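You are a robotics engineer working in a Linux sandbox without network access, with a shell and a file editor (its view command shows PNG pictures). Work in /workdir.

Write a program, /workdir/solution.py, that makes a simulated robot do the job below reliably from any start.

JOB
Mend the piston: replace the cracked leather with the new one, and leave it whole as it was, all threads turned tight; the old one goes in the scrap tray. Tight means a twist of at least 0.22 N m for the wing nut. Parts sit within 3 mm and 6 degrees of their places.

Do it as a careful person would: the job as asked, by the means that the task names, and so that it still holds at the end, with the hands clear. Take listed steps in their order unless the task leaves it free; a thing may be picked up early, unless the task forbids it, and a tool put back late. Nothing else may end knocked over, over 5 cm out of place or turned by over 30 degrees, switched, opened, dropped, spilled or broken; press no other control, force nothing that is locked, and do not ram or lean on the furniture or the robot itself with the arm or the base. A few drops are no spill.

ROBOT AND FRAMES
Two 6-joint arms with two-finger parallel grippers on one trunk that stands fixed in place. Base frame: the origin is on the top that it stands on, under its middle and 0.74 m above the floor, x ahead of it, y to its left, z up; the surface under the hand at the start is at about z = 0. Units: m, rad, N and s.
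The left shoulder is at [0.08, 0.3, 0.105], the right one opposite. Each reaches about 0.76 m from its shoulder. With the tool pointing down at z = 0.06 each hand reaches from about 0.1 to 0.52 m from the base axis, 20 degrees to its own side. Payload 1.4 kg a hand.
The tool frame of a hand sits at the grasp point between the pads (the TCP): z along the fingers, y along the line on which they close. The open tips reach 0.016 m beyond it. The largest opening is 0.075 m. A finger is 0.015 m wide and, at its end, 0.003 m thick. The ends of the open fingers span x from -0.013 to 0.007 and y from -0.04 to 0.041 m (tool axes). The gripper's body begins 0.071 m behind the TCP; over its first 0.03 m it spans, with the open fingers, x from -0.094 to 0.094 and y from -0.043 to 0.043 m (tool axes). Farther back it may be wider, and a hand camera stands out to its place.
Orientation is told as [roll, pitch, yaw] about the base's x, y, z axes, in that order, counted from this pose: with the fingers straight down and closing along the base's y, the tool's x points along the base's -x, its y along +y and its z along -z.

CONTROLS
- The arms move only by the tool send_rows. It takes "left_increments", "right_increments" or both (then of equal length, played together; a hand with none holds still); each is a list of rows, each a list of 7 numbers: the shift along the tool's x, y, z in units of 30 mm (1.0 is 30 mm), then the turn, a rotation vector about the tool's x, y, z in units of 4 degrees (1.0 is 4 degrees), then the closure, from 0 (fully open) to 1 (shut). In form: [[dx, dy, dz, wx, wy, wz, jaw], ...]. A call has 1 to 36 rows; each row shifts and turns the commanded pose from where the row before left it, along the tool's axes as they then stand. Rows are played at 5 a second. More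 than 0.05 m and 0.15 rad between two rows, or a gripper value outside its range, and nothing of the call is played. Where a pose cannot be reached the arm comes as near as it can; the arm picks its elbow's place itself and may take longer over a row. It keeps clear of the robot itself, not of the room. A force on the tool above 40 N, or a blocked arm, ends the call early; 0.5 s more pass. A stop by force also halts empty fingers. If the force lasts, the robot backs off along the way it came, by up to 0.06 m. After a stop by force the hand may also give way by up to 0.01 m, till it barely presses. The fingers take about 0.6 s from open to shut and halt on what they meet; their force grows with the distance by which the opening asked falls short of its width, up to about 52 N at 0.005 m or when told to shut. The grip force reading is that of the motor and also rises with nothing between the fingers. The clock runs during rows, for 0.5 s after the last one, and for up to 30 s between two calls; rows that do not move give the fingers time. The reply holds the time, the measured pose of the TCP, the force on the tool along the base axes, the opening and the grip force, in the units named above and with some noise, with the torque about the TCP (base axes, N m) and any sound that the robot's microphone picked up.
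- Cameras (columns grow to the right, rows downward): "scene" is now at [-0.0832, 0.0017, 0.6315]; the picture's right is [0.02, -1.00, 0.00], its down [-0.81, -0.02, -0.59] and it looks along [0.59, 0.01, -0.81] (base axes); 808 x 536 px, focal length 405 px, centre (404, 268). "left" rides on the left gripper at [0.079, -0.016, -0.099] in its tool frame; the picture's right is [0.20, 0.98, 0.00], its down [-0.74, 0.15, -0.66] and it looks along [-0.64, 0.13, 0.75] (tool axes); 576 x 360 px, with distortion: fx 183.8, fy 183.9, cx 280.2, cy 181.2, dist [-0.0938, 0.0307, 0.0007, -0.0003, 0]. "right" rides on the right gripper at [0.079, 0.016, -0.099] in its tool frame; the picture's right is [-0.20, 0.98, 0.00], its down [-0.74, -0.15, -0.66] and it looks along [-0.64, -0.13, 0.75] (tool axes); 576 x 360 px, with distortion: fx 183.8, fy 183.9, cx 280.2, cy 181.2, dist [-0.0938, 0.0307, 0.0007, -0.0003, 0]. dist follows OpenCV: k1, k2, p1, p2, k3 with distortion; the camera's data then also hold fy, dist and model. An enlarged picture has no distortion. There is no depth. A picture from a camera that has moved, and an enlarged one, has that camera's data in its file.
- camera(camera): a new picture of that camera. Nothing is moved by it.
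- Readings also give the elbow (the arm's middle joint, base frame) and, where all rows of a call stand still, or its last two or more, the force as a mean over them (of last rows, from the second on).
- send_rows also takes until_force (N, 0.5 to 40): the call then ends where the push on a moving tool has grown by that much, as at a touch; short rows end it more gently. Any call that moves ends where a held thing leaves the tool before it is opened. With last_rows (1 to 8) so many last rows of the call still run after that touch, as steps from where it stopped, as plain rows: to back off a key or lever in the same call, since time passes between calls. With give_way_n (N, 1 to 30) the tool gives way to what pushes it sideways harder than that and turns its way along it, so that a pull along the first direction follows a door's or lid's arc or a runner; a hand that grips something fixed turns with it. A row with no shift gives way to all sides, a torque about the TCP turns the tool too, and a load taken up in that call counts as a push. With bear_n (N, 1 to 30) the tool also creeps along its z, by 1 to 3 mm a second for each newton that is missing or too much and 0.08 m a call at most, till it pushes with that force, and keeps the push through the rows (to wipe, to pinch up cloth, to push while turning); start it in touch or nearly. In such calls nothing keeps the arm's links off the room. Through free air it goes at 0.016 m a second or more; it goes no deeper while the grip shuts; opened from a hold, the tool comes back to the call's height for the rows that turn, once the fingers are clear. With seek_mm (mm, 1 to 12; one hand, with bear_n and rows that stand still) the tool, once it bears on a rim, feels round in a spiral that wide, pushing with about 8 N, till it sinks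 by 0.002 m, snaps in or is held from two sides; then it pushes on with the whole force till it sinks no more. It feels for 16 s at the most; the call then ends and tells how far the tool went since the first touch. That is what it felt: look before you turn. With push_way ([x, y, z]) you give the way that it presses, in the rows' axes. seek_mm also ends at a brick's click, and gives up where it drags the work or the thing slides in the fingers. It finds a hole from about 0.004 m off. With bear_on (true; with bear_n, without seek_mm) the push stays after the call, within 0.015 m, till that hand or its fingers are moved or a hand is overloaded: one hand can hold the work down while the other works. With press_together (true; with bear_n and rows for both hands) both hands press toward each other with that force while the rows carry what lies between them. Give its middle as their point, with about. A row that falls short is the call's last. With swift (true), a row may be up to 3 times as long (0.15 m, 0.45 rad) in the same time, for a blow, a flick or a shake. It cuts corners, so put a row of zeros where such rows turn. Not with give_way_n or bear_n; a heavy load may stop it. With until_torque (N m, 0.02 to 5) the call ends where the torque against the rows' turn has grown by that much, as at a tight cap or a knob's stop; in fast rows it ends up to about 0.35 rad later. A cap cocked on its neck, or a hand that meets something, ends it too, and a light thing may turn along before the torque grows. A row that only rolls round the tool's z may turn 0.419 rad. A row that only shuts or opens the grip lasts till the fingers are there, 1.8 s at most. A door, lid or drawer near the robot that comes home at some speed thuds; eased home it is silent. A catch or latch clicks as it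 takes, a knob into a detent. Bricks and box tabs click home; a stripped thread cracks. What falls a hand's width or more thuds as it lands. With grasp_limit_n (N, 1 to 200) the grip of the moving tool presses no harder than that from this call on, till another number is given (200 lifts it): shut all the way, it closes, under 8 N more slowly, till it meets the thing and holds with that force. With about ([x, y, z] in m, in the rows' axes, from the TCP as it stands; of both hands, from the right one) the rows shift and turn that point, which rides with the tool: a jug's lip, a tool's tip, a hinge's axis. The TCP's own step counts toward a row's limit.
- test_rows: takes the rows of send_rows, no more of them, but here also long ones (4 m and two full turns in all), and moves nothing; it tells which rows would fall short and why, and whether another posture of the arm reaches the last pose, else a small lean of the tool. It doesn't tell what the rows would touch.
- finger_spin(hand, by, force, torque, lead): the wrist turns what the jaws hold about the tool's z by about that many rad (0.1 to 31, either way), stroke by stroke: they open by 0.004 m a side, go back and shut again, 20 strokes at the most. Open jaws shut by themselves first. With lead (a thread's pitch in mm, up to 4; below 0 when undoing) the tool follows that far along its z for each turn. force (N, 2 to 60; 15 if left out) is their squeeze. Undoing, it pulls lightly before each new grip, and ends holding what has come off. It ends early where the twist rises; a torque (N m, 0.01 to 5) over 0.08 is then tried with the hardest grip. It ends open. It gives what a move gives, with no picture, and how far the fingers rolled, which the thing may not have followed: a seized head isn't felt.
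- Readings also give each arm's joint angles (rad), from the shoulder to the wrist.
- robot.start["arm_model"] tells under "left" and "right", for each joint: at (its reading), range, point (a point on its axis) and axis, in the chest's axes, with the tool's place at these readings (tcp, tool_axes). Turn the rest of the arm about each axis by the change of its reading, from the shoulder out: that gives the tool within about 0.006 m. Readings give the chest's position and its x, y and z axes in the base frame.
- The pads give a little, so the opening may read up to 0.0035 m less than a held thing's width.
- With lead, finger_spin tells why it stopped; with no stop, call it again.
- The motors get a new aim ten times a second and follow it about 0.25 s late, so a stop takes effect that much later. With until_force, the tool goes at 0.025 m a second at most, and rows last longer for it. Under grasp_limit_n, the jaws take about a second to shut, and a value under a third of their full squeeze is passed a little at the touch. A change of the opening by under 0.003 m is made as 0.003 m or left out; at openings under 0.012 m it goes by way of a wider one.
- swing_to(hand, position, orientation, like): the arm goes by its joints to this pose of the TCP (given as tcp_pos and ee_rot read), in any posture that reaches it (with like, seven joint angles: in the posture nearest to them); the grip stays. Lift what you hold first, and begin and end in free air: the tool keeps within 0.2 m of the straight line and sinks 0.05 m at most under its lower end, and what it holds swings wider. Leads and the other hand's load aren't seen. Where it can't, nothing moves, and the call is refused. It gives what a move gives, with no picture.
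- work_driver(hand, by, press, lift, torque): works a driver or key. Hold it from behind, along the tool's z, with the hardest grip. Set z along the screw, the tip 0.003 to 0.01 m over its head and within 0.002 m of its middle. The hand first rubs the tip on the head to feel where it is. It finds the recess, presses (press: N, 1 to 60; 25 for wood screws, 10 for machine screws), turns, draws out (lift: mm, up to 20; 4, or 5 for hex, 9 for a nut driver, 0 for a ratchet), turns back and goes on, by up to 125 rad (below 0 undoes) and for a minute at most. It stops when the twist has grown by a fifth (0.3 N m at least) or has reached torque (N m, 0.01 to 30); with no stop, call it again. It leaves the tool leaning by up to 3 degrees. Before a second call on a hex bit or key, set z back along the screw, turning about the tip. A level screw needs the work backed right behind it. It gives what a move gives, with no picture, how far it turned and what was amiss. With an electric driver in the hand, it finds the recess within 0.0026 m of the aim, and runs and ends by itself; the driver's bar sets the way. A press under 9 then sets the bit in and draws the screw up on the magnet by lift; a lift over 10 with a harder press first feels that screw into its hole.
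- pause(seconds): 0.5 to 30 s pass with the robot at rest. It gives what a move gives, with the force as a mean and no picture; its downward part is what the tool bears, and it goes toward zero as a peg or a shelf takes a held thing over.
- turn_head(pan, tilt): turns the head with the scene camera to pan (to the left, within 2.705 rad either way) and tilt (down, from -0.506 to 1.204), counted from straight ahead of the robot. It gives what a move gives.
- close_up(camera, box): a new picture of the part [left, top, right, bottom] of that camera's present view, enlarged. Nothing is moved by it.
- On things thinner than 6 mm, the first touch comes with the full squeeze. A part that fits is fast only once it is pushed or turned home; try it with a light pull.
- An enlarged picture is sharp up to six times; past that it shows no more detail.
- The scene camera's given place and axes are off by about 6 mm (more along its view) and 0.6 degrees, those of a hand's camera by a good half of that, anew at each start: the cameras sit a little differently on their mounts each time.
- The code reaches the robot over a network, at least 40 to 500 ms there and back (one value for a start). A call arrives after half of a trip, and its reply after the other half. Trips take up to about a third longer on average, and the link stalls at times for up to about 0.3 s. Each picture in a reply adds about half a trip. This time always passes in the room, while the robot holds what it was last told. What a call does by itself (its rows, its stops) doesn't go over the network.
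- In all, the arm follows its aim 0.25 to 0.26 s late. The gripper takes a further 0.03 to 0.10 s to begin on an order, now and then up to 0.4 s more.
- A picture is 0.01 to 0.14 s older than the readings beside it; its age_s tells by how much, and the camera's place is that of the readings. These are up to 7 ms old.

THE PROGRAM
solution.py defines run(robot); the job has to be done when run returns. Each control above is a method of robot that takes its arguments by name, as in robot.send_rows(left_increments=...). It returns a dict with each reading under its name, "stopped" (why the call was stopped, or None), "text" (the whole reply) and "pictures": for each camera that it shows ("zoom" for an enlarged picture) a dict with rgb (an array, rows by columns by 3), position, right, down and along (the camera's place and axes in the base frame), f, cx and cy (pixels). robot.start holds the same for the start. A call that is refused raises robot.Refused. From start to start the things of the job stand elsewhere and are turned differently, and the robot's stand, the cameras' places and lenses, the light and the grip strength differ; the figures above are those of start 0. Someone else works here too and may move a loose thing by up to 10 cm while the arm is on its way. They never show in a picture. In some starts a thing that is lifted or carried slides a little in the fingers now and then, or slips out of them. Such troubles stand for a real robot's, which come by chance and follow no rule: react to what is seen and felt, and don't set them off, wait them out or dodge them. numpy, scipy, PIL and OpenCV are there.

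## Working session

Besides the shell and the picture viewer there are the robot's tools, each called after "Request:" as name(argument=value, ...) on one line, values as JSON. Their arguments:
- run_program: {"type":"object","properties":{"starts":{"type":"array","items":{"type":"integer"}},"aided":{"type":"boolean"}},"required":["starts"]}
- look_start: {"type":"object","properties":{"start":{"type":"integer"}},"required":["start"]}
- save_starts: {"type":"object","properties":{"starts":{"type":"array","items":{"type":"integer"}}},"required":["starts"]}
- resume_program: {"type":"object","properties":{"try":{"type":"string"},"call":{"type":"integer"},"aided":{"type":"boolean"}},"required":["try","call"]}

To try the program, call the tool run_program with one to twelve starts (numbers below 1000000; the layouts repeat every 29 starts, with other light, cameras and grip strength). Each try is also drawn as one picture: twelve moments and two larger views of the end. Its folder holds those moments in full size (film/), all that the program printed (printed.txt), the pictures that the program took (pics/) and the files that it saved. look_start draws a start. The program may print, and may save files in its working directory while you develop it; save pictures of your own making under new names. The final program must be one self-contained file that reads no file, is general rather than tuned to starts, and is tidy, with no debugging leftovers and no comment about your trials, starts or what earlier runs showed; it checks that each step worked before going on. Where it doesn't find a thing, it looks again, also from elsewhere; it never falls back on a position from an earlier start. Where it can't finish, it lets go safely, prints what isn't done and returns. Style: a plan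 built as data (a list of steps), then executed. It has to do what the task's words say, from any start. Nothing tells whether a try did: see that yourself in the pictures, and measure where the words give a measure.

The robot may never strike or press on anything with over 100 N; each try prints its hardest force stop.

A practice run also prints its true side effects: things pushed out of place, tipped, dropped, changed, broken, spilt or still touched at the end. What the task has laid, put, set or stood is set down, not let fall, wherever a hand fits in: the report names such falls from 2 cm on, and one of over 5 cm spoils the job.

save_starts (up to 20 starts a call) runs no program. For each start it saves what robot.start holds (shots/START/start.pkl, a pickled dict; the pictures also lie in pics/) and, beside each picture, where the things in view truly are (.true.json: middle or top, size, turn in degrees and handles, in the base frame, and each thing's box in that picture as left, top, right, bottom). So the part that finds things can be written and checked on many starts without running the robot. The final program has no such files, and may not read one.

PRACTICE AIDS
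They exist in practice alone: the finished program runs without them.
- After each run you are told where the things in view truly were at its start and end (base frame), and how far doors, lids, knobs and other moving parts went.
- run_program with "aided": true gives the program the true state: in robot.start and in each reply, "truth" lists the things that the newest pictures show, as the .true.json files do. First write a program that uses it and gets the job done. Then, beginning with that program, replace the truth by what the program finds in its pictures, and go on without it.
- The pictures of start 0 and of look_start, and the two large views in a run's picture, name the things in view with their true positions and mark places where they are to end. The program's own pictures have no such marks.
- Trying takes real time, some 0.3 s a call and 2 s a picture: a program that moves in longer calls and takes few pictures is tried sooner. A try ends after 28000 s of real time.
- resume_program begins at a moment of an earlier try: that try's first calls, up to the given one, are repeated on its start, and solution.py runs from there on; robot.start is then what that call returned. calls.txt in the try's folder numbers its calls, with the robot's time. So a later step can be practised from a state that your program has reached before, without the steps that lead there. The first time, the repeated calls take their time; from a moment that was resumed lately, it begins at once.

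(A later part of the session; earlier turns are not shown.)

```bash
cd /workdir/dev; cat c1_base.py c3_parts.py c5_bench.py
```

```text
"""Mend the piston: strip its rod, swap the cracked leather for the new one, build it up again."""
from contextlib import suppress
from dataclasses import dataclass, replace
from functools import lru_cache
from itertools import cycle, product

import cv2
import numpy as np
from scipy.spatial.distance import cdist
from scipy.spatial.transform import Rotation

MM = 1e-3
DEG = np.pi / 180
X, Y, Z = np.eye(3)
TOOL_DOWN = np.diag([-1.0, 1.0, -1.0])


class Trouble(Exception):
    """A step did not work out."""


class Stopped(Trouble):
    """A move ended early."""


class Missing(Trouble):
    """A search of the whole table found nothing."""


class Wedged(Trouble):
    """A part lies where the fingers cannot get at it."""


# ---------------------------------------------------------------- geometry

def norm(v):
    return float(np.linalg.norm(v))


def unit(v):
    return v / np.maximum(np.linalg.norm(v, axis=-1, keepdims=True), 1e-12)


def rotation(vector):
    return Rotation.from_rotvec(vector).as_matrix()


def rotvec(matrix):
    return Rotation.from_matrix(matrix).as_rotvec()


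def angle(a, b):
    return float(np.arctan2(norm(np.cross(a, b)), a @ b))


def swing(a, b):
    """The shortest rotation that takes direction a to direction b."""
    return rotation(unit(np.cross(a, b)) * angle(a, b))


def wrap(value, period=2 * np.pi):
    return (value + period / 2) % period - period / 2


class Pose:
    """A rigid frame with origin p and axes R."""

    def __init__(self, p=(0, 0, 0), R=np.eye(3)):
        self.p, self.R = np.array(p, float), np.array(R, float)

    def __matmul__(self, other):
        return Pose(self(other.p), self.R @ other.R)

    def __call__(self, points):
        return np.asarray(points) @ self.R.T + self.p

    @property
    def axis(self):
        return self.R[:, 2]

    def inverse(self):
        return Pose(-self.R.T @ self.p, self.R.T)

    def shifted(self, by):
        return Pose(self.p + by, self.R)

    def raised(self, height):
        return self.shifted(self.axis * height)

    def turned(self, matrix, about):
        return Pose(about + matrix @ (self.p - about), matrix @ self.R)

    def toward(self, other, share):
        return Pose(self.p + (other.p - self.p) * share,
                    self.R @ rotation(rotvec(self.R.T @ other.R) * share))


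def spun(degrees):
    return Pose(R=rotation(Z * degrees * DEG))


# ---------------------------------------------------------------- the things

SURE = 0.45     # the share of a thing's edges that has to agree with a picture


@dataclass(frozen=True)
class Grip:
    """How a part is held. Heights count from its foot, sideways offsets from its axis."""
    width: float                # the opening while it is held
    tips: float                 # height of the fingertips
    opening: float              # before and after
    force: float = 40
    give: float = 0.004         # how far the opening may be from the width
    aside: float = 0.0
    tilt: float = 20 * DEG
    turn: float = 0.0           # how far the hand is turned from the heading that suits the part
    shrink: float = 0.0         # how much smaller the squeezed part looks


def balls(points, radius):
    return np.c_[points, np.full(len(points), radius)]


def column(foot, radius, height):
    return balls(np.linspace(foot, foot + Z * height, int(height / radius) + 2), radius)


def clearance(a, b):
    return float((cdist(a[:, :3], b[:, :3]) - a[:, 3:] - b[:, 3]).min())


class Thing:
    """Something to look for and keep clear of; turns lists the ways it may stand, about the vertical."""

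    def __init__(self, name, shape, turns=(0,), bulk=np.zeros((0, 4)), sure=SURE, colour=None):
        self.name, self.shape, self.sure, self.colour = name, shape, sure, colour
        self.points = shape.fixed[::max(1, len(shape.fixed) // 120), :3] * MM
        self.height = shape.fixed[:, 2].max() * MM
        self.bulk = np.vstack([balls(self.points, 0.001), bulk])
        self.stances, self.fallen = [spun(turn) for turn in turns], []

    def has_its_colour(self, view, pose):
        over_green, over_blue = view.tint(pose(self.points * [0.8, 0.8, 1]))
        return {None: True, "grey": over_blue < 0.2, "yellowish": over_blue > 0.2, "red": over_green > 0.3}[self.colour]

    def bulk_at(self, pose):
        return np.c_[pose(self.bulk[:, :3]), self.bulk[:, 3]]

    def base(self, pose):
        """The point under the thing's middle, as low as its lowest edge."""
        return np.r_[pose(Z * self.height / 2)[:2], pose(self.points)[:, 2].min()]

    def lift(self, pose):
        """How far the thing at this pose floats over the table."""
        return float(self.base(pose)[2] - self.points[:, 2].min())


class Part(Thing):
    """A turned part: its sections as (radius, height) in mm, and the height of its foot on the rod.

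    It may lean or fall over by any of the given angles; once fallen, it is taken with the second grip."""

    def __init__(self, name, profiles, seat, grip, falls=(), fallen_grip=None, weight=0.0, wing=None, **looks):
        step = min(1.2, np.vstack(profiles)[:, 0].max() / 16)
        super().__init__(name, Shape(profiles, wing, step=step), range(0, 180, 6) if wing else (0,), **looks)
        self.profiles, self.seat, self.weight = profiles, seat, weight
        self.grip, self.fallen_grip = grip, fallen_grip
        lying = [spun(turn) @ Pose(R=rotation(X * fall * DEG)) for fall in falls for turn in range(0, 360 if fall < 180 else 1, 20)]
        self.fallen = [pose.shifted(-self.base(pose)) for pose in lying]

    def flipped(self, pose):
        """The frame at the part's other end."""
        return pose @ Pose(Z * self.height, rotation(X * np.pi))

    def handle(self, pose):
        """The upright frame that a grip on the part counts from."""
        if upright(pose):
            return pose
        x, y, z = pose(Z * self.fallen_grip.tips)
        return Pose((x, y, max(z - 0.004, self.base(pose)[2] + 0.003) - self.fallen_grip.tips))


def upright(pose):
    return pose.axis[2] > 0.8


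CUP = np.array([(5.5, 0), (25.3, 0), (27.5, 2.3), (28.5, 15), (25.5, 15), (24, 3.3), (5.5, 3.3)])
SPOOL = np.array([(5.5, 1), (6.5, 0), (21, 0), (22.5, 2), (22.5, 6), (15, 11), (15, 20.5), (24, 23), (24, 30), (5.5, 30)])
SQUASH = Grip(0.033, 0.005, 0.075, force=8, give=0.025, tilt=25 * DEG)       # across a leather
PULL = replace(SQUASH, width=0.052, tips=0.002, force=25, give=0.007)        # the same, while it clings to the seat
PINCH = Grip(0.0036, 0.007, 0.024, give=0.002, aside=0.0265, tilt=35 * DEG)  # on its wall
RUBBER = Grip(0.0425, 0.0045, 0.068, force=9, give=0.003, shrink=0.023)
OLD = Part("cracked leather", [CUP], 0.066, PINCH, [38, 145, 180], SQUASH, sure=0.3, colour="grey")
NEW = Part("new leather", [CUP], 0.066, PINCH, [38, 145, 180], SQUASH, colour="yellowish")
SEAT = Part("valve seat", [SPOOL], 0.069, Grip(0.047, 0.019, 0.072, force=50),
            [86, 180], Grip(0.046, 0.0265, 0.072, force=50), weight=3.0, colour="yellowish")
PAIR = Part("valve seat in the cracked leather", [CUP, SPOOL + [0, 3]], 0.066, replace(SEAT.grip, tips=0.022),
            [104, 180], Grip(0.05, 0.0295, 0.075, force=50, give=0.008), weight=3.1)
DISC = Part("valve disc", [[(5.5, 0), (22, 0), (22, 9), (5.5, 9)]], 0.099, RUBBER, [25, 90], RUBBER, colour="red")
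WEIGHT = Part("valve weight", [[(5.5, 0), (18.5, 0), (20.5, 2), (20.5, 8), (14, 14), (14, 21), (13, 22), (5.5, 22)]], 0.108,
              Grip(0.027, 0.014, 0.055), [117, 180], Grip(0.04, 0.005, 0.066, force=50), weight=1.3, colour="grey")
COLLAR = Part("collar", [[(5.5, 0), (9.8, 0), (10.5, 0.7), (10.5, 11.3), (9.8, 12), (5.5, 12)]], 0.130,
              Grip(0.020, 0.003, 0.048), [90], Grip(0.020, 0.006, 0.046), colour="grey")
NUT = Part("wing nut", [[(5.25, 0), (12, 0), (9.5, 13), (5.25, 13)]], 0.142, Grip(0.023, 0.002, 0.052),
           [101, 124], Grip(0.048, 0.016, 0.072, give=0.006), wing=[(11.3, 4), (24, 11.5), (25, 22), (18.5, 24), (9.5, 13)], colour="yellowish")

ROD = [(0, 57.5), (24, 57.5), (24, 66), (5, 66), (5, 135), (5, 148.5), (4, 149), (4, 152), (0, 152)]
ROD_TOP = 0.152
ROD_GAP = 0.014     # the widest opening of fingers that hold the bare rod
PITCH = 0.0015
THREAD = np.linspace(NUT.seat, ROD_TOP, 3)      # heights that the nut may have on the rod
VISE = Thing("vise", Shape(lines=[[(33, 59.5, 8), (-33, 59.5, 8), (-33, -59.5, 8), (33, -59.5, 8), (33, 59.5, 8)]], step=3), range(0, 180, 6),
             np.vstack([balls([(x, y, 0.022) for x in (-0.007, 0.007) for y in (-0.014, 0, 0.014)], 0.02), column(Z * 0.04, 0.006, 0.11)]))


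@lru_cache(None)
def piston_with(*parts):
    """The rod with these parts on it; only what is round is looked for."""
    profiles = [np.array(profile) + [0, part.seat / MM] for part in parts for profile in part.profiles]
    return Thing("piston", Shape([ROD] + profiles), bulk=np.vstack([VISE.bulk] + [column(Z * 0.157, 0.025, 0)] * (NUT in parts)), sure=0.35)


TRAY = Thing("scrap tray", Basin([(0, 0), (11.3, 1), (12, 23), (9.2, 23.7), (8, 4.5), (0, 4)], (58, 38), step=2.5), turns=range(0, 180, 9))
TRAY_PLAY = np.array([0.046, 0.026])    # how far from its middle a leather can lie in it
TRAY_FLOOR = 0.004
LEAFLET = Thing("leaflet", Shape(lines=[[(0, -210, 2), (0, 210, 2), (152, 210, 265), (152, -210, 265), (0, -210, 2)]], step=8),
                turns=range(-32, 33, 4),
                bulk=balls([(0.008 + 0.152 * up, y, 0.265 * up) for up in np.linspace(0, 1, 16) for y in np.linspace(-0.2, 0.2, 21)], 0.012))
FINGERS = Thing("fingers", Shape(lines=[[(6.1, s * 45.4, -13), (7.4, s * 39.1, 12.3), (7.4, s * 37.5, 12.3), (-4.2, s * 37.7, 13.7),
                                         (-16, s * 37.5, -0.4)] for s in (-1, 1)], step=0.4))
TIP = np.array([0.0015, 0, 0.013])      # between the fingertips, in the tool's frame


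# ---------------------------------------------------------------- the bench

def headings(middle, widest=120):
    """Headings about a middle one, the nearest first."""
    return [middle + turn * DEG for turn in sorted(range(-widest, widest + 1, 15), key=abs)]


def apart(a, b):
    return norm((a - b)[:2])


class Bench:
    """What stands where, how to find it, and how to get about between the things."""
    AMPLE, SCANT = 0.025, 0.008     # room around the hand

    def __init__(self, robot):
        self.places = {}    # poses of the things that are known to be on the table
        self.hints = {}     # where things were last
        self.finds = {}     # where searches have found them so far
        self.arms = left, right = Arm(robot, "left", self.hints), Arm(robot, "right", self.hints)
        left.other, right.other = right, left
        self.head = Camera(robot, "scene")
        self.stack = [PAIR, DISC, WEIGHT, COLLAR, NUT]
        self.rod = None

    @property
    def piston(self):
        return piston_with(*self.stack)

    def obstacles(self, ignore=None):
        """Balls that cover the head's mast, the arms' feet and all that stands on the table."""
        things = {**self.places, **({self.piston: self.rod} if self.rod else {})}
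        feet = [balls(arm.base + np.outer(np.linspace(-0.08, 0.08, 9), Y), 0.042) for arm in self.arms]
        return np.vstack([column(np.zeros(3), 0.052, 0.6), *feet] + [thing.bulk_at(pose) for thing, pose in things.items() if thing is not ignore])

    def choose(self, arm, options, poses, gap, obstacles=None, floor=-0.06, least=SCANT):
        """The first option whose tool poses are well in reach and have ample room, else the best; and its room."""
        obstacles, best = self.obstacles() if obstacles is None else obstacles, (None, least)
        for option in options:
            room = self.AMPLE
            for pose in poses(option):
                joints = arm.solve(pose)
                barred = any(norm(pose.p - bar.p) < 0.05 and norm(pose.R - bar.R) < 0.15 for bar in arm.barred)
                sunk = pose(arm.BODY[:, :3])[:, 2].min() < 0.002
                room = -1.0 if barred or sunk or arm.slack(joints) < 0.04 else min(room, 0.2 * arm.slack(joints))
                if room > best[1]:
                    room = min(room, arm.room(joints, gap, obstacles, floor, lenience=10))
                if room <= best[1]:
                    break
            else:
                best = option, room
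                if room == self.AMPLE:
                    break
        return best

    def go(self, arm, goal):
        """Go to a pose through free air, no higher than it takes."""
        arm.resync()
        arm.aside, other = False, arm.other
        obstacles, best = np.vstack([self.obstacles(), *other.bulk(other.joints, other.gap)]), (-1.0, None)
        for out, straight, height in product((0.0, 0.06), (True, False), (0.0, 0.07, 0.11, 0.15, 0.19, 0.22, 0.25, 0.29)):
            try:
                path = arm.route(goal, height, out, straight)
            except Trouble:
                continue
            rooms = [arm.room(joints, arm.gap, obstacles) for joints in path]
            spare = min(rooms) - min(self.AMPLE, rooms[0], rooms[-1])
            if spare > -0.003:
                return arm.follow(path, free=True)
            if min(rooms) > max(best[0], self.SCANT):
                best = min(rooms), path
        if best[1] is None:
            arm.barred.append(goal)
            raise Trouble("no free way for the arm")
        arm.follow(best[1], free=True)

    def retire(self, arm):
        """Take the hand aside, high over the table."""
        if not arm.aside:
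            heading = arm.outward * 25 * DEG
            self.go(arm, Pose(arm.base + rotation(Z * heading) @ (0.21, 0, 0.16), hand_axes(heading, 15 * DEG)))
            arm.aside = True

    def travel(self, arm, goal):
        """Go to a pose, once the other hand has made way."""
        self.retire(arm.other)
        self.go(arm, goal)

    def see(self, arm, thing, guess, reach, stances=(Pose(),), rise=np.inf):
        """Take a close picture of the thing, and give its pose."""
        view = arm.zoom(guess(thing.points), reach + 0.05 * (thing is TRAY))
        view.covers = [(arm.part.shape, arm.pose @ arm.held)] if arm.part else []
        share, pose = locate(view, thing.shape, [guess @ stance for stance in stances], reach, reach, rise=rise)
        if share < thing.sure:
            raise Trouble(f"the {thing.name} is not where it was expected")
        return pose

    def look_out(self, arm, point, turn):
        """Bring the hand camera to where it overlooks the table around a point; tells whether it could."""
        def poses(heading):
            return [Pose(point + rotation(Z * heading) @ (-0.09, 0, height), hand_axes(heading, 8 * DEG))]

        for height in (0.14, 0.19):
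            heading, _ = self.choose(arm, headings(arm.bearing(point) + turn, 30), poses, arm.gap)
            if heading is not None:
                with suppress(Trouble):
                    self.travel(arm, poses(heading)[0])
                    return True
        return False

    def outlooks(self, hint):
        """Bring one camera after the other into place; yields it with the area that it is to search."""
        def from_hands(point, turn):
            for arm in sorted(self.arms, key=lambda each: (each.part is not None, apart(each.base, point))):
                if self.look_out(arm, point, turn):
                    yield arm, point, (0.12, 0.12), 0.04
                    return

        table = (0.28, 0.0), (0.21, 0.48), 0.06
        if hint is not None:
            yield from from_hands(hint * [1, 1, 0], 0)
        yield self.head, *table
        for arm in self.arms:
            self.retire(arm)
        yield self.head, *table
        tiles = sorted(grid((0.32, 0), (0.2, 0.5), 0.2), key=lambda tile: 0 if hint is None else apart(tile, hint))
        for tile in tiles:
            yield self.head, tile, (0.12, 0.12), 0.06
        for turn in (0, 50 * DEG, -50 * DEG):
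            for tile in tiles:
                yield from from_hands(tile, turn)

    def may_stand(self, thing, pose, view):
        """Whether a thing that seems to be there is on the table, and not an arm, another thing or a picture of one."""
        eye, foot = view.camera.p, grounded(view, pose, Pose()).p
        sight = balls(np.linspace(eye, foot + unit(eye - foot) * 0.03, 100), 0)
        if LEAFLET in self.places and clearance(sight, LEAFLET.bulk_at(self.places[LEAFLET])) < 0.004:
            return False
        if any(clearance(sight, np.vstack(arm.bulk(arm.joints, arm.gap)[1:])) < -0.025 for arm in self.arms):
            return False
        if not thing.has_its_colour(view, pose) or thing is TRAY and self.rod and apart(foot, self.rod.p) < 0.07:
            return False
        return abs(thing.lift(pose)) < 0.045 and all(apart(pose.p, other.p) > 0.025 for known, other in self.places.items() if known is not TRAY)

    def find(self, thing):
        """Search the table for a thing, and give its pose. Where it was found before, it has to show more clearly."""
        hint, finds = self.hints.get(thing), self.finds.setdefault(thing, [])
        for camera, middle, reach, spacing in self.outlooks(hint):
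            view, fits = camera.zoom(grid(middle, reach, spacing), 0.03), []
            guesses = scan(view, thing, thing.stances + thing.fallen * (hint is not None), middle, reach, spacing)
            for guess in [guess for guess in guesses if self.may_stand(thing, guess, view)][:4]:
                close = camera.zoom(guess(thing.points), 0.012 + 0.05 * (thing is TRAY))
                share, pose = locate(close, thing.shape, [guess], 0.012, 0.02)
                share -= 0.07 * sum(apart(pose.p, earlier) < 0.025 for earlier in finds)
                if share > max(thing.sure + 0.12, 0.5) and self.may_stand(thing, pose, view) and close.all_round(thing.shape, pose):
                    fits.append((share, pose))
            if fits:
                pose = max(fits, key=lambda fit: fit[0])[1]
                finds.append(pose.p)
                return grounded(view, pose, pose.shifted(-Z * thing.lift(pose))) if camera is self.head else pose
        finds.clear()
        raise Missing(f"the {thing.name} is nowhere to be seen")

    def place_of(self, thing):
        if thing not in self.places:
            self.places[thing] = self.find(thing)
        return self.places[thing]

    def forget(self, thing):
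        """Have a thing searched for when it is next needed; gives the pose that it had."""
        self.hints[thing] = self.places[thing].p
        return self.places.pop(thing)

    def confirm(self, arm, thing, reach, stances=(Pose(),)):
        """See a thing again where it was; if it has gone, it will be searched for."""
        self.places[thing] = self.see(arm, thing, self.forget(thing), reach, stances, rise=0.022)
        return self.places[thing]

    def in_tray(self, part):
        middle = self.place_of(part)(Z * part.height / 2)
        return (abs(self.place_of(TRAY).inverse()(middle)[:2]) < TRAY_PLAY).all()

    def hurdles(self, arm, part, pose):
        """What the hand has to keep clear of on its way to a part at this pose."""
        obstacles = np.vstack([self.obstacles(part), column(arm.other.base, 0.1, 0.2)])
        return obstacles[obstacles[:, 2] + obstacles[:, 3] > part.base(pose)[2] + 0.005]

    def free_spot(self, arm, taker):
        """The pose in which the arm sets down what it holds on a clear spot, where the taker can get it.

        A part that will not yet stand there needs room for another turn by the same arm."""
        part, obstacles = arm.part, self.obstacles()
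        stands = upright(arm.resting(self.rod.p)[0] @ arm.held)
        grip = part.grip if stands else replace(part.fallen_grip, tilt=Arm.LEAN * DEG)
        taker = taker if stands or part is OLD else arm
        low = obstacles[obstacles[:, 2] < 0.08] * [1, 1, 0, 1]
        spots = sorted(grid((0.28, 0), (0.12, 0.5), 0.02), key=lambda spot: apart(spot, self.rod.p) + 0.7 * apart(spot, taker.base))
        for clear, reach in ((0.08, 0.45), (0.06, 0.45), (0.045, 0.45), (0.045, 0.52), (0.036, 0.52)):
            for spot in spots:
                if clearance(balls([spot], 0), low) > clear and all(0.2 < apart(spot, each.base) < reach for each in (arm, taker)):
                    goal, room = self.choose(arm, arm.resting(spot), lambda pose: [pose], arm.opening, obstacles)
                    if room > 0.25 * clear:
                        pose = goal @ arm.held
                        pose = Pose(spot, swing(pose.axis, Z) @ pose.R) if stands else pose
                        if self.best_grip(taker, part, pose, grip)[1] > 0.25 * clear:
                            return goal
        raise Trouble("no free spot on the table")

    def best_grip(self, arm, part, pose, grip, heading=None, least=SCANT):
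        """The grip and heading for taking a part off the table, and the room that they leave.

        On a part that lies on its side, the grip's tilt counts as a lean toward the part's top end."""
        heading = arm.bearing(pose.p) if heading is None else heading
        along = np.cross(pose.R[:, 0], Z) if part is NUT else pose.axis
        along = along * (-1 if along[:2] @ pose.axis[:2] < 0 else 1)
        along = np.arctan2(along[1], along[0]) + grip.turn
        if abs(pose.axis[2]) < 0.8:
            ways = [(grip, along + np.pi), (replace(grip, tilt=-grip.tilt), along)]
        elif part is NUT:
            ways = [(grip, along + turn * DEG) for turn in (90, -90)]
        else:
            ways = [(replace(grip, aside=aside), way) for way in headings(heading) for aside in {grip.aside, -grip.aside}]
        return self.choose(arm, sorted(ways, key=lambda way: abs(wrap(way[1] - heading))),
                           lambda way: [gripping(part.handle(pose).raised(lift), *way) for lift in (0, 0.03, 0.06)], grip.opening,
                           self.hurdles(arm, part, pose), least=least)
```

```bash
cd /workdir/dev; sed -n 1,360p c6_job.py
```

```text
# ---------------------------------------------------------------- the job

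class Job(Bench):
    """The steps. Each sets out from what is known at the time, so it can be tried again after a mishap."""
    STROKE = np.array([-70, 110]) * DEG     # the rolls of the hand between which the nut is undone; mirrored to do it up
    TIGHT = 0.38                            # N m on the nut, beyond what the running wrist shows

    def __init__(self, robot):
        super().__init__(robot)
        self.main = self.helper = None
        self.joined = True      # the cracked leather still clings to the seat
        self.sightings = []     # where the rod appears at various rolls of the hand
        self.sides = cycle(np.array([0, 30, -30]) * DEG)    # from where to look at the rod for a lost part

    # ---- getting ready

    def survey(self):
        for pose in scan(self.head.whole, LEAFLET, LEAFLET.stances, (0.45, 0), (0.15, 0.42), 0.06)[:1]:
            self.places[LEAFLET] = grounded(self.head.whole, pose, Pose(R=pose.R))
        rod = Pose(self.find(self.piston).p)
        _, plate = locate(self.head.zoom(rod(VISE.points), 0.03), VISE.shape, [rod @ stance for stance in VISE.stances], 0.004, 0, 0.001)
        self.rod = Pose(rod.p, swing(plate.axis, Z) @ plate.R)
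        self.main, self.helper = sorted(self.arms, key=lambda arm: apart(arm.base, self.rod.p))
        for arm in self.arms:
            self.retire(arm)
            self.calibrate(arm)
        self.place_of(TRAY)
        self.place_of(NEW)

    def calibrate(self, arm):
        """Find where the hand camera really sits, from its view of the open fingers."""
        share, pose = locate(arm.zoom(arm.pose(FINGERS.points), 0.012), FINGERS.shape, [arm.pose], 0.012, 0.012, tilt=0.001)
        if share > FINGERS.sure:
            arm.mount_error = arm.mount_error + arm.pose.R.T @ (arm.pose(TIP) - pose(TIP))

    # ---- parts and the table

    def locate_held(self, arm, view, part, guess):
        """Fit a held part to the picture; it may have swung about the line between the fingertips."""
        fit = locate(view, part.shape, [guess], 0.008, 0.008)
        if fit[0] < 0.7:
            swung = [guess.turned(rotation(arm.pose.R[:, 1] * turn * DEG), arm.pose(TIP)) for turn in range(-66, 67, 12)]
            other = locate(view, part.shape, swung, 0.008, 0.008)
            if other[0] > fit[0] + 0.08:
                return other
        return fit

    def see_held(self, arm, view=None):
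        """Measure how the part sits in the fingers; a leather that is gripped across is out of shape there."""
        arm.square = False
        if arm.part is OLD or arm.part is NEW and arm.gap > 0.008:
            return
        guess = arm.pose @ arm.held
        view = view or arm.zoom(guess(arm.part.points), 0.012)
        share, pose = self.locate_held(arm, view, arm.part, guess)
        if arm.part is PAIR:
            bare = self.locate_held(arm, view, SEAT, guess.raised(SEAT.seat - PAIR.seat))
            if bare[0] > max(share + 0.2, SURE):
                (share, pose), arm.part = bare, SEAT
                self.note_parted()
        if share < arm.part.sure:
            raise Trouble(f"the {arm.part.name} is not seen in the hand")
        grip = arm.part.grip
        arm.held = arm.pose.inverse() @ pose.shifted((view.camera.p - pose.p) * grip.shrink)
        arm.square = angle(hand_axes(0, grip.tilt) @ arm.held.axis, Z) < 15 * DEG and arm.gap < grip.width + 0.008

    def note_parted(self):
        self.joined = False
        self.hints[OLD] = self.hints[SEAT] = self.hints[PAIR]

    def seize(self, arm, part, pose, grip):
        arm.shut(grip)
        held = arm.pose.inverse() @ pose
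        if part.shape.round:
            held.R = swing(np.sign(held.axis[2]) * Z, held.axis) @ (np.eye(3) if held.axis[2] > 0 else TOOL_DOWN)
        arm.part, arm.held, arm.square = part, held, False
        self.places.pop(part, None)
        self.hints[part] = pose.p

    def pick_up(self, arm, part, kind, least=Bench.SCANT):
        """Take a part off the table; tells whether the arm has a way to."""
        pose, heading = self.place_of(part), None
        spins = [spun(turn) for turn in range(-24, 25, 12)] if part is NUT else [Pose()]
        for hover, reach in ((0.04, 0.03), (0.008, 0.012)):
            way, _ = self.best_grip(arm, part, pose, kind, heading, least)
            if way is None:
                return False
            grip, heading = way
            if arm.opening != grip.opening or arm.gap < grip.opening - 0.004:
                arm.open_fingers(grip.opening)
            goal = gripping(part.handle(pose), grip, heading)
            self.travel(arm, goal.shifted(Z * (pose(part.points)[:, 2].max() + hover - goal(TIP)[2])))
            pose = self.confirm(arm, part, reach, part.stances if reach > 0.02 else spins)
        for _ in range(3):
            arm.move(gripping(part.handle(pose), grip, heading), free=True)
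            pose = self.confirm(arm, part, 0.006)
            if norm(gripping(part.handle(pose), grip, heading)(TIP) - arm.pose(TIP)) < 0.002:
                break
        self.seize(arm, part, pose, grip)
        arm.move(arm.pose.shifted(Z * 0.035))
        self.see_held(arm)
        return True

    def lower(self, arm, goal):
        """Go down toward the goal and beyond till the hand stops sinking; gives the pose that it then presses toward."""
        heights = []
        for height in np.arange(0.018, -0.035, -0.003):
            arm.move(goal.shifted(Z * height))
            heights.append(arm.pose.p[2])
            if len(heights) > 2 and heights[-3] - heights[-1] < 0.0025:
                break
        return goal.shifted(Z * height)

    def set_down(self, arm, goal, opening=None):
        """Lower the held part till it rests on something, let go and see where it is."""
        part = arm.part
        self.lower(arm, goal)
        arm.relax()
        pose = self.places[part] = arm.pose @ arm.held
        if part is OLD:
            arm.move(arm.pose.shifted(Z * 0.004))   # else the opening fingers drag the tray along
        arm.open_fingers(opening)
        arm.move(arm.pose.shifted(Z * (np.ptp(pose(part.points)[:, 2]) + 0.025)), step=0.01)
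        with suppress(Trouble):
            self.confirm(arm, part, 0.015)
        self.place_of(part)

    def park(self, arm, taker):
        goal = self.free_spot(arm, taker)
        spot = arm.part.base(goal @ arm.held)
        self.travel(arm, goal.shifted(Z * 0.035))
        with suppress(Trouble):
            self.see_held(arm)
        self.set_down(arm, min(arm.resting(spot), key=lambda pose: norm(pose.R - goal.R)))

    def rescue(self, part, taker):
        """Move a part that lies badly to a free spot, and turn it upright as far as one move can."""
        stands = upright(self.places[part])
        grips = [part.grip if stands else part.fallen_grip]
        if part is NUT or abs(self.places[part].axis[2]) < 0.8:
            grips += [replace(grips[0], width=0.03, give=0.026, opening=0.072, turn=turn * DEG) for turn in (90, 30, -30, 60, -60)]
        tilts = (20, 0, Arm.LEAN, -20, -Arm.LEAN) if stands else (Arm.LEAN, 20, 0, -20, -Arm.LEAN)
        for grip, least, tilt, arm in product(grips, (self.SCANT, -0.002), tilts, (taker, taker.other)):
            if self.pick_up(arm, part, replace(grip, tilt=tilt * DEG), least):
                return self.park(arm, taker)
        if self.in_tray(part) or not any(self.rake(arm, part) for arm in (taker, taker.other)):
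            self.forget(part)
            raise Wedged(f"the {part.name} is out of reach")

    def rake(self, arm, part):
        """Press the shut fingertips on a part that they cannot get around and draw it into the open; tells whether the arm can."""
        pose = self.places[part]
        obstacles = self.hurdles(arm, part, pose)
        pulls = [rotation(Z * way * DEG) @ X * 0.045 for way in range(0, 360, 30)]
        pulls.sort(key=lambda pull: -clearance(balls([part.base(pose) + pull], 0), obstacles))

        def stroke(way):
            pull, behind, lean, heading = way
            R = rotation(unit(np.cross(Z, pull)) * lean * DEG) @ hand_axes(heading)
            top = Pose(np.r_[(part.base(pose) - pull * behind)[:2], pose(part.points)[:, 2].max()] - R @ TIP, R)
            return [top.shifted(pull / 2 + Z * 0.03), top, top.shifted(pull)]

        way, _ = self.choose(arm, product(pulls[:3], (0.2, 0), (30, 15, 0), headings(arm.bearing(pose.p), 90)), stroke, 0, obstacles, least=-0.002)
        if way is None:
            return False
        arm.open_fingers(0.001)
        for reach in (0.03, 0.012):
            self.travel(arm, stroke(way)[0])
            pose = self.confirm(arm, part, reach)
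        pull, pressed = way[0], self.lower(arm, stroke(way)[1])
        self.places[part] = pose.shifted(pull)
        arm.move(pressed, pressed.shifted(pull), pressed.shifted(pull + Z * 0.045))
        self.confirm(arm, part, 0.04)
        return True

    def fetch(self, arm, part):
        """Get a part squarely into this hand, from wherever it is."""
        for _ in range(8):
            if arm.part is part and (part is OLD or arm.square) or part is PAIR and not self.joined:
                return
            if arm.other.part is part:
                self.park(arm.other, arm)
            elif arm.part:
                self.park(arm, self.main)
            elif self.on_rod(part):
                self.lift_off(part)
            else:
                stands = upright(self.place_of(part))
                if not ((stands or part is OLD) and self.pick_up(arm, part, part.grip if stands else part.fallen_grip)):
                    self.rescue(part, arm)
        raise Trouble(f"the {part.name} cannot be got into the hand")

    # ---- parts and the rod

    def see_rod(self, reach=0.006, tilt=2 * DEG, view=None):
        view = view or self.main.zoom(self.rod(self.piston.points), reach)
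        share, rod = locate(view, self.piston.shape, [self.rod], reach, reach, tilt)
        if share < self.piston.sure:
            raise Trouble("the piston is not where it was expected")
        self.rod = rod

    def see_both(self, tilt=0.3 * DEG, reach=0.006):
        """Measure the held part and the rod in one picture; gives the part's foot in the rod's frame."""
        arm = self.main
        view = arm.zoom(np.vstack([self.rod(self.piston.points), (arm.pose @ arm.held)(arm.part.points)]), 0.006)
        self.see_held(arm, view)
        if not arm.square:
            raise Trouble(f"the {arm.part.name} has tipped in the fingers")
        view.covers = [(arm.part.shape, arm.pose @ arm.held)]
        self.see_rod(reach, tilt, view)
        return self.foot()

    def foot(self):
        return self.rod.inverse()(self.main.pose(self.main.held.p))

    def see_on_rod(self, part, heights, stances=(Pose(),)):
        """Measure the rod, and a part on it at one of the heights, in one picture; gives the part's pose."""
        def guesses():
            return [self.rod.raised(height) @ stance for height in heights for stance in stances]

        below = piston_with(*[other for other in self.stack if other is not part])
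        view = self.main.zoom(np.vstack([self.rod(below.points)] + [guess(part.points) for guess in guesses()]), 0.01)
        self.see_rod(0.012, 1 * DEG, view)
        share, pose = locate(view, part.shape, guesses(), 0.004, 0.003 * part.shape.round, 3 * DEG)
        if share < SURE:
            self.stack, self.hints[part] = [other for other in self.stack if other is not part], self.rod.p
            raise Trouble(f"the {part.name} is not seen on the rod")
        view.covers = [(part.shape, pose)]
        share, rod = refine([view], below.shape, self.rod, 0.5 * DEG)
        if share > below.sure:
            self.rod = rod
        return pose

    def height_of(self, pose):
        return float(self.rod.inverse()(pose.p)[2])

    def hover(self, heading, height):
        """Bring the empty hand to this height over the rod's tip."""
        self.travel(self.main, self.main.within_reach(gripping(self.rod.raised(ROD_TOP + height), COLLAR.grip, heading)))

    def over_rod(self, heading=None):
        """Bring the empty hand over the rod and measure it."""
        self.hover(self.main.bearing(self.rod.p) if heading is None else heading, 0.045 if NUT in self.stack else 0.025)
        self.see_rod(0.03 if not self.sightings else 0.012, 5 * DEG)

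    def sits(self, part, view):
        """Whether the picture shows the part on top of what else is on the rod, and not just a likeness lower down."""
        models = [self.piston] + [piston_with(*self.stack, part)] * part.shape.round
        fits = [locate(view, model.shape, [self.rod], 0.02, 0.02, 2 * DEG) for model in models]
        (share, rod), heights = fits[-1], THREAD if part is NUT else [part.seat]
        own, pose = locate(view, part.shape, [rod.raised(height) @ stance for height in heights for stance in part.stances],
                           0.004, 0.003 * part.shape.round, 3 * DEG)
        x, y, z = rod.inverse()(pose.p)
        return share > fits[0][0] - 0.04 and own > part.sure + 0.1 and np.hypot(x, y) < 0.0035 and heights[0] - 0.004 < z < heights[-1] + 0.004

    def take_down(self, part, view):
        """If the picture shows the part hanging askew on the rod's tip, bring it to the table."""
        hook = self.rod.raised(ROD_TOP - 0.005)
        leans = [spun(turn) @ Pose(R=rotation(X * 45 * DEG)) for turn in range(0, 360, 30)]
        share, pose = locate(view, part.shape, [hook @ lean @ stance for lean in leans for stance in part.stances[::4]], 0.012, 0.012)
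        if share > 0.65 and norm(pose.p - hook.p) < 0.012 and part.has_its_colour(view, pose) and view.all_round(part.shape, pose):
            self.places[part] = pose
            try:
                self.rescue(part, self.main)
            except Trouble:
                self.places.pop(part, None)
                raise

    def lost(self, part):
        return part not in [*self.stack, *self.places, *(arm.part for arm in self.arms)]

    def on_rod(self, part):
        """Whether the part is on the rod; one that is lost is looked for there."""
        arm = self.main
        if self.lost(part) and not arm.part:
            self.hover(arm.bearing(self.rod.p) + next(self.sides), 0.045)
            view = arm.zoom(self.rod(piston_with(PAIR, NUT).points), 0.025)
            if self.sits(part, view):
                self.stack.append(part)
            else:
                self.take_down(part, view)
        return part in self.stack

    def heading_at_rod(self, part, poses):
        """A heading for sliding the part along the rod."""
        arm = self.main
        heading, _ = self.choose(arm, headings(arm.bearing(self.rod.p), 75), lambda heading: [
            poses(self.rod.raised(height), heading) for height in (part.seat, ROD_TOP + 0.005)], part.grip.opening, self.obstacles(self.piston))
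        if heading is None:
            raise Trouble("the rod is out of reach")
        return heading

    def lift_off(self, part):
        """Take the uppermost part off the rod."""
        arm, grip = self.main, part.grip
        if part is NUT:
            return self.unscrew()
        heading = self.heading_at_rod(part, lambda pose, heading: gripping(pose, grip, heading))
        arm.open_fingers(grip.opening)
        self.over_rod(heading)
        clear = gripping(self.rod.raised(ROD_TOP + 0.005), grip, heading)
        if grip.aside:      # both fingers have to go down on one side of the rod
            arm.move(clear, free=True)
            self.see_rod()
        for lift in (0.006, 0, 0):
            arm.move(gripping(self.rod.raised(part.seat + lift), grip, heading), step=0.01, free=True)
            self.see_rod()
            if norm(gripping(self.rod.raised(part.seat), grip, heading)(TIP) - arm.pose(TIP)) < 0.0015:
                break
        with suppress(Trouble):
            arm.shut(grip)
        if arm.gap > grip.width + grip.give:    # the fingertips have caught the part below
            arm.open_fingers()
            arm.move(arm.pose.shifted(self.rod.axis * 0.002))
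        self.seize(arm, part, self.rod.raised(part.seat), grip)
        self.stack.remove(part)
        arm.move(clear, arm.within_reach(clear.shifted(self.rod.axis * 0.02)))
        self.see_held(arm)

    def align(self, heading):
        """Bring the held part over the rod, and measure both."""
        arm = self.main
        self.hints[arm.part] = self.rod.p
        self.travel(arm, arm.within_reach(arm.placing(self.rod.raised(ROD_TOP + 0.03), heading)))
        self.see_both(3 * DEG, 0.012)

    def touch_down(self, heading, beyond, depth, radius):
        """Aim the held part's hole at the rod's tip, or that far beyond it, and lower it by the depth.

        If it stays on the tip, it feels round in a spiral. Gives whether it sank."""
        arm, offset = self.main, rotation(Z * heading) @ X * beyond

        def over(height):
            return arm.placing(self.rod.raised(ROD_TOP + height).shifted(offset), heading)

        for _ in range(5):
            arm.move(over(0.01), over(0.004), step=0.003, free=True)    # from above, so that the joints lag as they will
            if norm((self.see_both() - offset @ self.rod.R)[:2]) < 0.0009:
                break
        goal = over(-depth)
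        arm.move(goal, step=0.002)
        if self.foot()[2] > ROD_TOP - 0.004:
            spiral = [rotation(self.rod.axis * k * 36 * DEG) @ self.rod.R[:, 0] * radius * min(1, k / 14) for k in range(1, 21)]
            arm.move(*[goal.shifted(across) for across in spiral], goal)
        return self.foot()[2] < ROD_TOP - 0.004

    def enter(self, heading):
        """Get the rod's tip into the held part's hole; gives the height of the part's foot."""
        arm = self.main
        for beyond in np.array([0, 1.5, -1.5, 3, -3]) * MM:
            if self.touch_down(heading, beyond, 0.007, 0.002) and self.see_both()[2] < ROD_TOP:
                arm.move(arm.placing(self.rod.raised(ROD_TOP - 0.016), heading), step=0.002)
                foot = self.see_both(0.5 * DEG)
                if foot[2] < ROD_TOP - 0.011 and norm(foot[:2]) < 0.005:
                    return foot[2]
            arm.move(arm.pose.shifted(self.rod.axis * (ROD_TOP + 0.01 - self.foot()[2])))
        raise Trouble(f"the {arm.part.name} did not go onto the rod")

    def fit(self, part):
        """Put a part on the rod and slide it down to its place."""
```

```bash
cd /workdir/dev; sed -n 361,700p c6_job.py
```

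```text
        arm = self.main
        if self.on_rod(part):
            return
        self.fetch(arm, part)
        heading = self.heading_at_rod(part, arm.placing)
        self.align(heading)
        height = self.enter(heading)
        for stage in np.linspace(height, part.seat - 0.003, int((height - part.seat) / 0.03) + 2)[1:]:
            arm.move(arm.placing(self.rod.raised(stage), heading))
            height = self.see_both(1 * DEG)[2]
            if height > max(stage, part.seat) + 0.006:
                raise Trouble(f"the {part.name} is stuck on the rod")
        arm.relax()
        arm.open_fingers()
        self.back_off(arm)
        self.stack.append(part)
        self.over_rod(heading)
        if abs(self.height_of(self.see_on_rod(part, [part.seat])) - part.seat) > 0.004:
            self.stack.remove(part)
            raise Trouble(f"the {part.name} does not sit at its place")

    # ---- the wing nut

    def wrench(self, roll, foot):
        """The pose of the upright hand around the nut, at a roll from the arm's own direction."""
        rolls = np.array([seen for seen, _ in self.sightings])
        tips = np.array([rod([0, 0, ROD_TOP]) for _, rod in self.sightings])
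        terms = np.c_[rolls * 0 + 1, np.cos(rolls), np.sin(rolls)]
        tip = [1, np.cos(roll), np.sin(roll)] @ np.linalg.solve(terms.T @ terms + np.diag([0, 0.01, 0.01]), terms.T @ tips)
        axis = self.sightings[0][1].axis
        return self.main.within_reach(Pose(tip + axis * (foot + 0.012 - ROD_TOP), hand_axes(self.main.bearing(tips[0]) + roll, 0, axis)))

    def roll(self, start, end, foot, lead=0.0):
        rolls = np.linspace(start, end, int(abs(end - start) / 0.135) + 2)[1:]
        self.main.move(*[self.wrench(roll, foot + lead * (roll - start) / (2 * np.pi)) for roll in rolls], step=0.01, free=not lead)

    def surround_nut(self, foot, stroke):
        """Lower the open hand around the nut, and learn where the rod appears as it rolls to the stroke's start.

        Gives the height of the nut's foot."""
        arm = self.main
        arm.open_fingers(arm.OPEN)
        self.over_rod()
        self.sightings, roll = [(0.0, self.rod)], 0.0
        arm.move(self.wrench(roll, foot), free=True)
        for goal in (0.0, *stroke[::-1]):
            self.roll(roll, goal, foot)
            foot = self.height_of(self.see_on_rod(NUT, THREAD, NUT.stances))
            self.sightings, roll = (self.sightings if goal else []) + [(goal, self.rod)], goal
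        return foot

    def grasp_nut(self, here, start, foot):
        """Roll the open hand to the start of a stroke and grip the nut along its wings; gives roll and foot."""
        arm = self.main
        self.roll(here, start, foot)
        nut = self.see_on_rod(NUT, [foot], NUT.stances)
        self.sightings.append((start, self.rod))
        middle = np.sign(start) * (self.STROKE[1] - np.pi / 2)
        roll = middle + wrap(np.arctan2(nut.R[1, 0], nut.R[0, 0]) - arm.bearing(self.rod.p) - middle, np.pi)
        foot = self.height_of(nut)
        self.roll(start, roll, foot)
        arm.shut(NUT.grip)
        return roll, foot

    def comes_free(self):
        """Pull lightly on the gripped nut; gives its pose if it comes."""
        arm = self.main
        with suppress(Stopped):
            arm.move(arm.within_reach(arm.pose.shifted(self.rod.axis * 0.012)), step=0.003)
        along = Pose(R=self.rod.R.T @ arm.pose.R @ TOOL_DOWN)
        along.R = swing(along.axis, Z) @ along.R
        nut = self.see_on_rod(NUT, ROD_TOP + np.array([-1, 5, 11]) * MM, [along @ spun(turn) for turn in range(-24, 25, 12)])
        if self.height_of(nut) > ROD_TOP + 0.0015:
            return nut
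        with suppress(Stopped):
            arm.relax()
        return None

    def unscrew(self):
        arm, (start, end) = self.main, self.STROKE
        foot = self.surround_nut(NUT.seat, self.STROKE)
        for stroke in range(24):
            roll, foot = self.grasp_nut(end if stroke else start, start, foot)
            self.roll(roll, end, foot, PITCH)
            nut = self.comes_free() if foot > ROD_TOP - 0.0035 else None
            if nut:
                self.stack.remove(NUT)
                arm.part, arm.held, self.hints[NUT] = NUT, arm.pose.inverse() @ nut, nut.p
                return self.back_off(arm)
            arm.open_fingers()
        raise Trouble("the wing nut does not come off")

    def start_nut(self):
        """Set the nut on the rod's tip and turn it till the thread holds it."""
        arm = self.main
        if self.on_rod(NUT):
            return
        self.fetch(arm, NUT)
        turns = arm.bearing(self.rod.p) + np.linspace(45, -45, 13) * DEG
        self.align(turns[0])
        self.touch_down(turns[0], 0, 0.004, 0.0035)
        for third in np.split(turns[1:], 3):
            self.see_both()
            arm.move(*[arm.placing(self.rod.raised(ROD_TOP - 0.003), heading) for heading in third])
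        if self.comes_free():
            raise Trouble("the wing nut did not take the thread")
        arm.open_fingers(arm.OPEN)
        self.stack.append(NUT)
        self.back_off(arm)

    def tighten(self):
        """Run the nut down stroke by stroke, feeling the twist, till it is tight."""
        arm, (start, end) = self.main, -self.STROKE
        self.start_nut()
        here, foot = start, self.surround_nut(ROD_TOP - 0.001, -self.STROKE)
        running, snug = [0.07], 0
        for stroke in range(22):
            if stroke == 4 and foot > ROD_TOP - 0.0022:
                self.unscrew()
                raise Trouble("the wing nut does not run down the thread")
            here, foot = self.grasp_nut(here, start, foot)
            twist = 0.0
            while here > end + 1e-6 and twist < self.TIGHT:
                step = (2 if snug else 6 if foot < NUT.seat + 0.0025 else 60) * DEG
                goal = max(here - step, end)
                self.roll(here, goal, foot, PITCH)
                here, foot = goal, foot + PITCH * (goal - here) / (2 * np.pi)
                twist = arm.torque @ self.rod.axis - np.median(running)
                snug = 8 if twist > 0.11 else max(snug - 1, 0)
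                if step > 10 * DEG:
                    running.append(arm.torque @ self.rod.axis)
            arm.open_fingers()
            if twist >= self.TIGHT:
                self.back_off(arm)
                self.over_rod()
                if abs(self.height_of(self.see_on_rod(NUT, [foot], NUT.stances)) - NUT.seat) > 0.004:
                    raise Trouble("the wing nut is tight before it is down")
                return
        raise Trouble("the wing nut does not get tight")

    # ---- the cracked leather

    def meeting(self, take):
        """Where the seat is held out, lying level, for the other hand at this heading; and the holder's heading."""
        holder, helper = self.main, self.helper

        def holding(heading):
            return [holder.placing(frame, heading)]

        def taking(heading):
            return [gripping(OLD.flipped(frame).raised(back), PULL, heading) for back in (0, 0.07)]

        best = self.SCANT, None
        for place in sorted((spot + Z * z for spot in grid((0.28, 0), (0.08, 0.12), 0.04) for z in (0.14, 0.18, 0.22, 0.26)),
                            key=lambda place: place[2] + apart(place, np.array([0.28, 0, 0]))):
            frame = Pose(place, swing(Z, Y * holder.outward))
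            hold, room = self.choose(holder, np.array([0, 45, 90]) * DEG * holder.outward, holding, holder.gap, floor=0.01)
            if room > best[0]:
                room = min(room, self.choose(helper, [take], taking, helper.OPEN, floor=0.01)[1])
                if room > best[0]:
                    best = room, (frame, hold, take)
            if best[0] == self.AMPLE:
                break
        return best[1]

    def draw_off(self, facing):
        """Tug at the gripped leather till it gives way and squashes, then draw it off in a lighter grip."""
        helper = self.helper
        for back in np.arange(0.002, 0.025, 0.002):
            if helper.gap < PULL.width:
                break
            with suppress(Stopped):
                helper.move(facing(back))
        with suppress(Trouble):
            helper.shut(SQUASH)
        for _ in range(2):
            with suppress(Stopped):
                helper.move(facing(0.035), step=0.002)

    def strip(self):
        """Lift the seat off with the cracked leather, and pull that off it with the other hand.

        Where there is room, that hand has one finger under the leather."""
        holder, helper = self.main, self.helper
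        if self.joined and self.lost(PAIR) and not self.on_rod(PAIR) and self.on_rod(OLD):
            self.note_parted()
        try:
            self.fetch(holder, PAIR)
        except Missing:
            self.note_parted()
        if not self.joined:
            return
        meeting = self.meeting(0.0) or self.meeting(45 * DEG * helper.outward)
        if not meeting:
            raise Trouble("no room for both hands to meet")
        frame, hold, take = meeting
        self.travel(holder, holder.placing(frame, hold))
        self.see_held(holder)
        pose = holder.pose @ holder.held

        def facing(back):
            return gripping(OLD.flipped(pose).raised(back), PULL, take)

        helper.open_fingers(PULL.opening)
        self.go(helper, facing(0.07))
        try:
            pose = self.see(helper, PAIR, pose, 0.035)
            for force in (PULL.force, 45, 45):
                for back in (0.025, 0):
                    helper.move(facing(back), free=True)
                    with suppress(Trouble):
                        pose = self.see(helper, PAIR, pose, 0.009)
                helper.move(facing(0), free=True)
                self.seize(helper, OLD, pose, replace(PULL, force=force))
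                self.draw_off(facing)
                self.see_held(holder)
                if not self.joined:
                    self.hints[OLD] = pose.p
                    return
                helper.open_fingers()
            raise Trouble("the cracked leather does not come off the seat")
        finally:
            helper.move(facing(0.07), step=0.01)

    def scrap(self):
        """Lay the cracked leather in the tray."""
        arm = min(self.arms, key=lambda each: apart(each.base, self.place_of(TRAY).p))
        try:
            self.fetch(arm, OLD)
        except Wedged:
            if self.in_tray(OLD):
                return
            raise
        opening = min(arm.opening, 0.064)
        for hover, reach in ((0.09, 0.035), (0.045, 0.012)):
            tray = self.places[TRAY]
            across = np.arctan2(tray.R[1, 1], tray.R[0, 1])
            heading, _ = self.choose(arm, sorted(headings(arm.bearing(tray.p), 90), key=lambda way: abs(np.sin(way - across))),
                                     lambda heading: [arm.placing(Pose(tray.p + Z * lift), heading) for lift in (TRAY_FLOOR, hover)], opening,
                                     self.obstacles(TRAY))
            if heading is None:
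                self.park(arm, arm)
                raise Trouble("the scrap tray is out of reach in this grip")
            self.travel(arm, arm.placing(Pose(tray.p + Z * hover), heading))
            tray = self.confirm(arm, TRAY, reach, [spun(turn) for turn in (-8, 0, 8)])
        self.set_down(arm, arm.placing(Pose(tray.p + Z * TRAY_FLOOR), heading), opening)
        with suppress(Trouble):
            self.confirm(arm, TRAY, 0.02)
        if not self.in_tray(OLD):
            raise Trouble("the cracked leather is not in the tray")

    # ---- the rest

    def set_aside(self, part):
        if self.on_rod(part):
            self.lift_off(part)
        if self.main.part:
            self.park(self.main, self.main)
        self.place_of(part)

    def at_rod(self, arm):
        tip = arm.pose(TIP)
        return self.rod is not None and apart(tip, self.rod([0, 0, tip[2]])) < 0.045

    def pinches_rod(self, arm):
        """Whether the fingers have lost their part and closed on the bare rod instead."""
        return self.at_rod(arm) and arm.gap < ROD_GAP < arm.part.grip.width and NEW.seat < self.height_of(Pose(arm.pose(TIP))) < ROD_TOP + 0.005

    def back_off(self, arm):
        """Rise straight out of whatever the hand is in."""
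        at_rod = self.at_rod(arm)
        rise = (ROD_TOP + 0.028 + (arm.part.grip.tips if arm.part else 0) if at_rod else 0.05) - arm.pose(TIP)[2]
        if rise > 0.003:
            arm.move(arm.within_reach(arm.pose.shifted((self.rod.axis if at_rod else Z) * rise)), step=0.008)

    def recover(self):
        """After a mishap, note what has left the hands and bring them into free air."""
        for arm in self.arms:
            if arm.part:
                with suppress(Stopped):
                    arm.play([arm.command] * 3)
            if arm.part and self.pinches_rod(arm):
                self.hints[arm.part], arm.part = self.rod.p, None
            if not arm.part and arm.gap < arm.opening - 0.004:
                arm.open_fingers()
                arm.lose_command()
            self.back_off(arm)

    def withdraw(self):
        """Set down what the hands still hold, and take them aside."""
        for arm in self.arms:
            if arm.part:
                self.park(arm, arm)
            self.retire(arm)


PLAN = [
    ("find the things", Job.survey),
    ("unscrew the wing nut and set it aside", Job.set_aside, NUT),
    ("set the collar aside", Job.set_aside, COLLAR),
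    ("set the valve weight aside", Job.set_aside, WEIGHT),
    ("set the valve disc aside", Job.set_aside, DISC),
    ("pull the cracked leather off the valve seat", Job.strip),
    ("set the valve seat aside", Job.set_aside, SEAT),
    ("put the cracked leather in the scrap tray", Job.scrap),
    ("fit the new leather", Job.fit, NEW),
    ("fit the valve seat", Job.fit, SEAT),
    ("fit the valve disc", Job.fit, DISC),
    ("fit the valve weight", Job.fit, WEIGHT),
    ("fit the collar", Job.fit, COLLAR),
    ("start the wing nut on its thread", Job.start_nut),
    ("turn the wing nut tight", Job.tighten),
    ("take the hands clear", Job.withdraw),
]
ATTEMPTS = 8


def run(robot):
    job, mishaps = Job(robot), (Trouble, robot.Refused, ValueError, cv2.error)
    for index, (words, action, *arguments) in enumerate(PLAN):
        for _ in range(ATTEMPTS):
            try:
                action(job, *arguments)
                break
            except mishaps as trouble:
                print(f"While trying to {words}: {trouble}.")
                with suppress(*mishaps):
                    job.recover()
        else:
            with suppress(*mishaps):
                job.withdraw()
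            print("Not done: " + "; ".join(step[0] for step in PLAN[index:]) + ".")
            return
    print("The piston is mended.")
```

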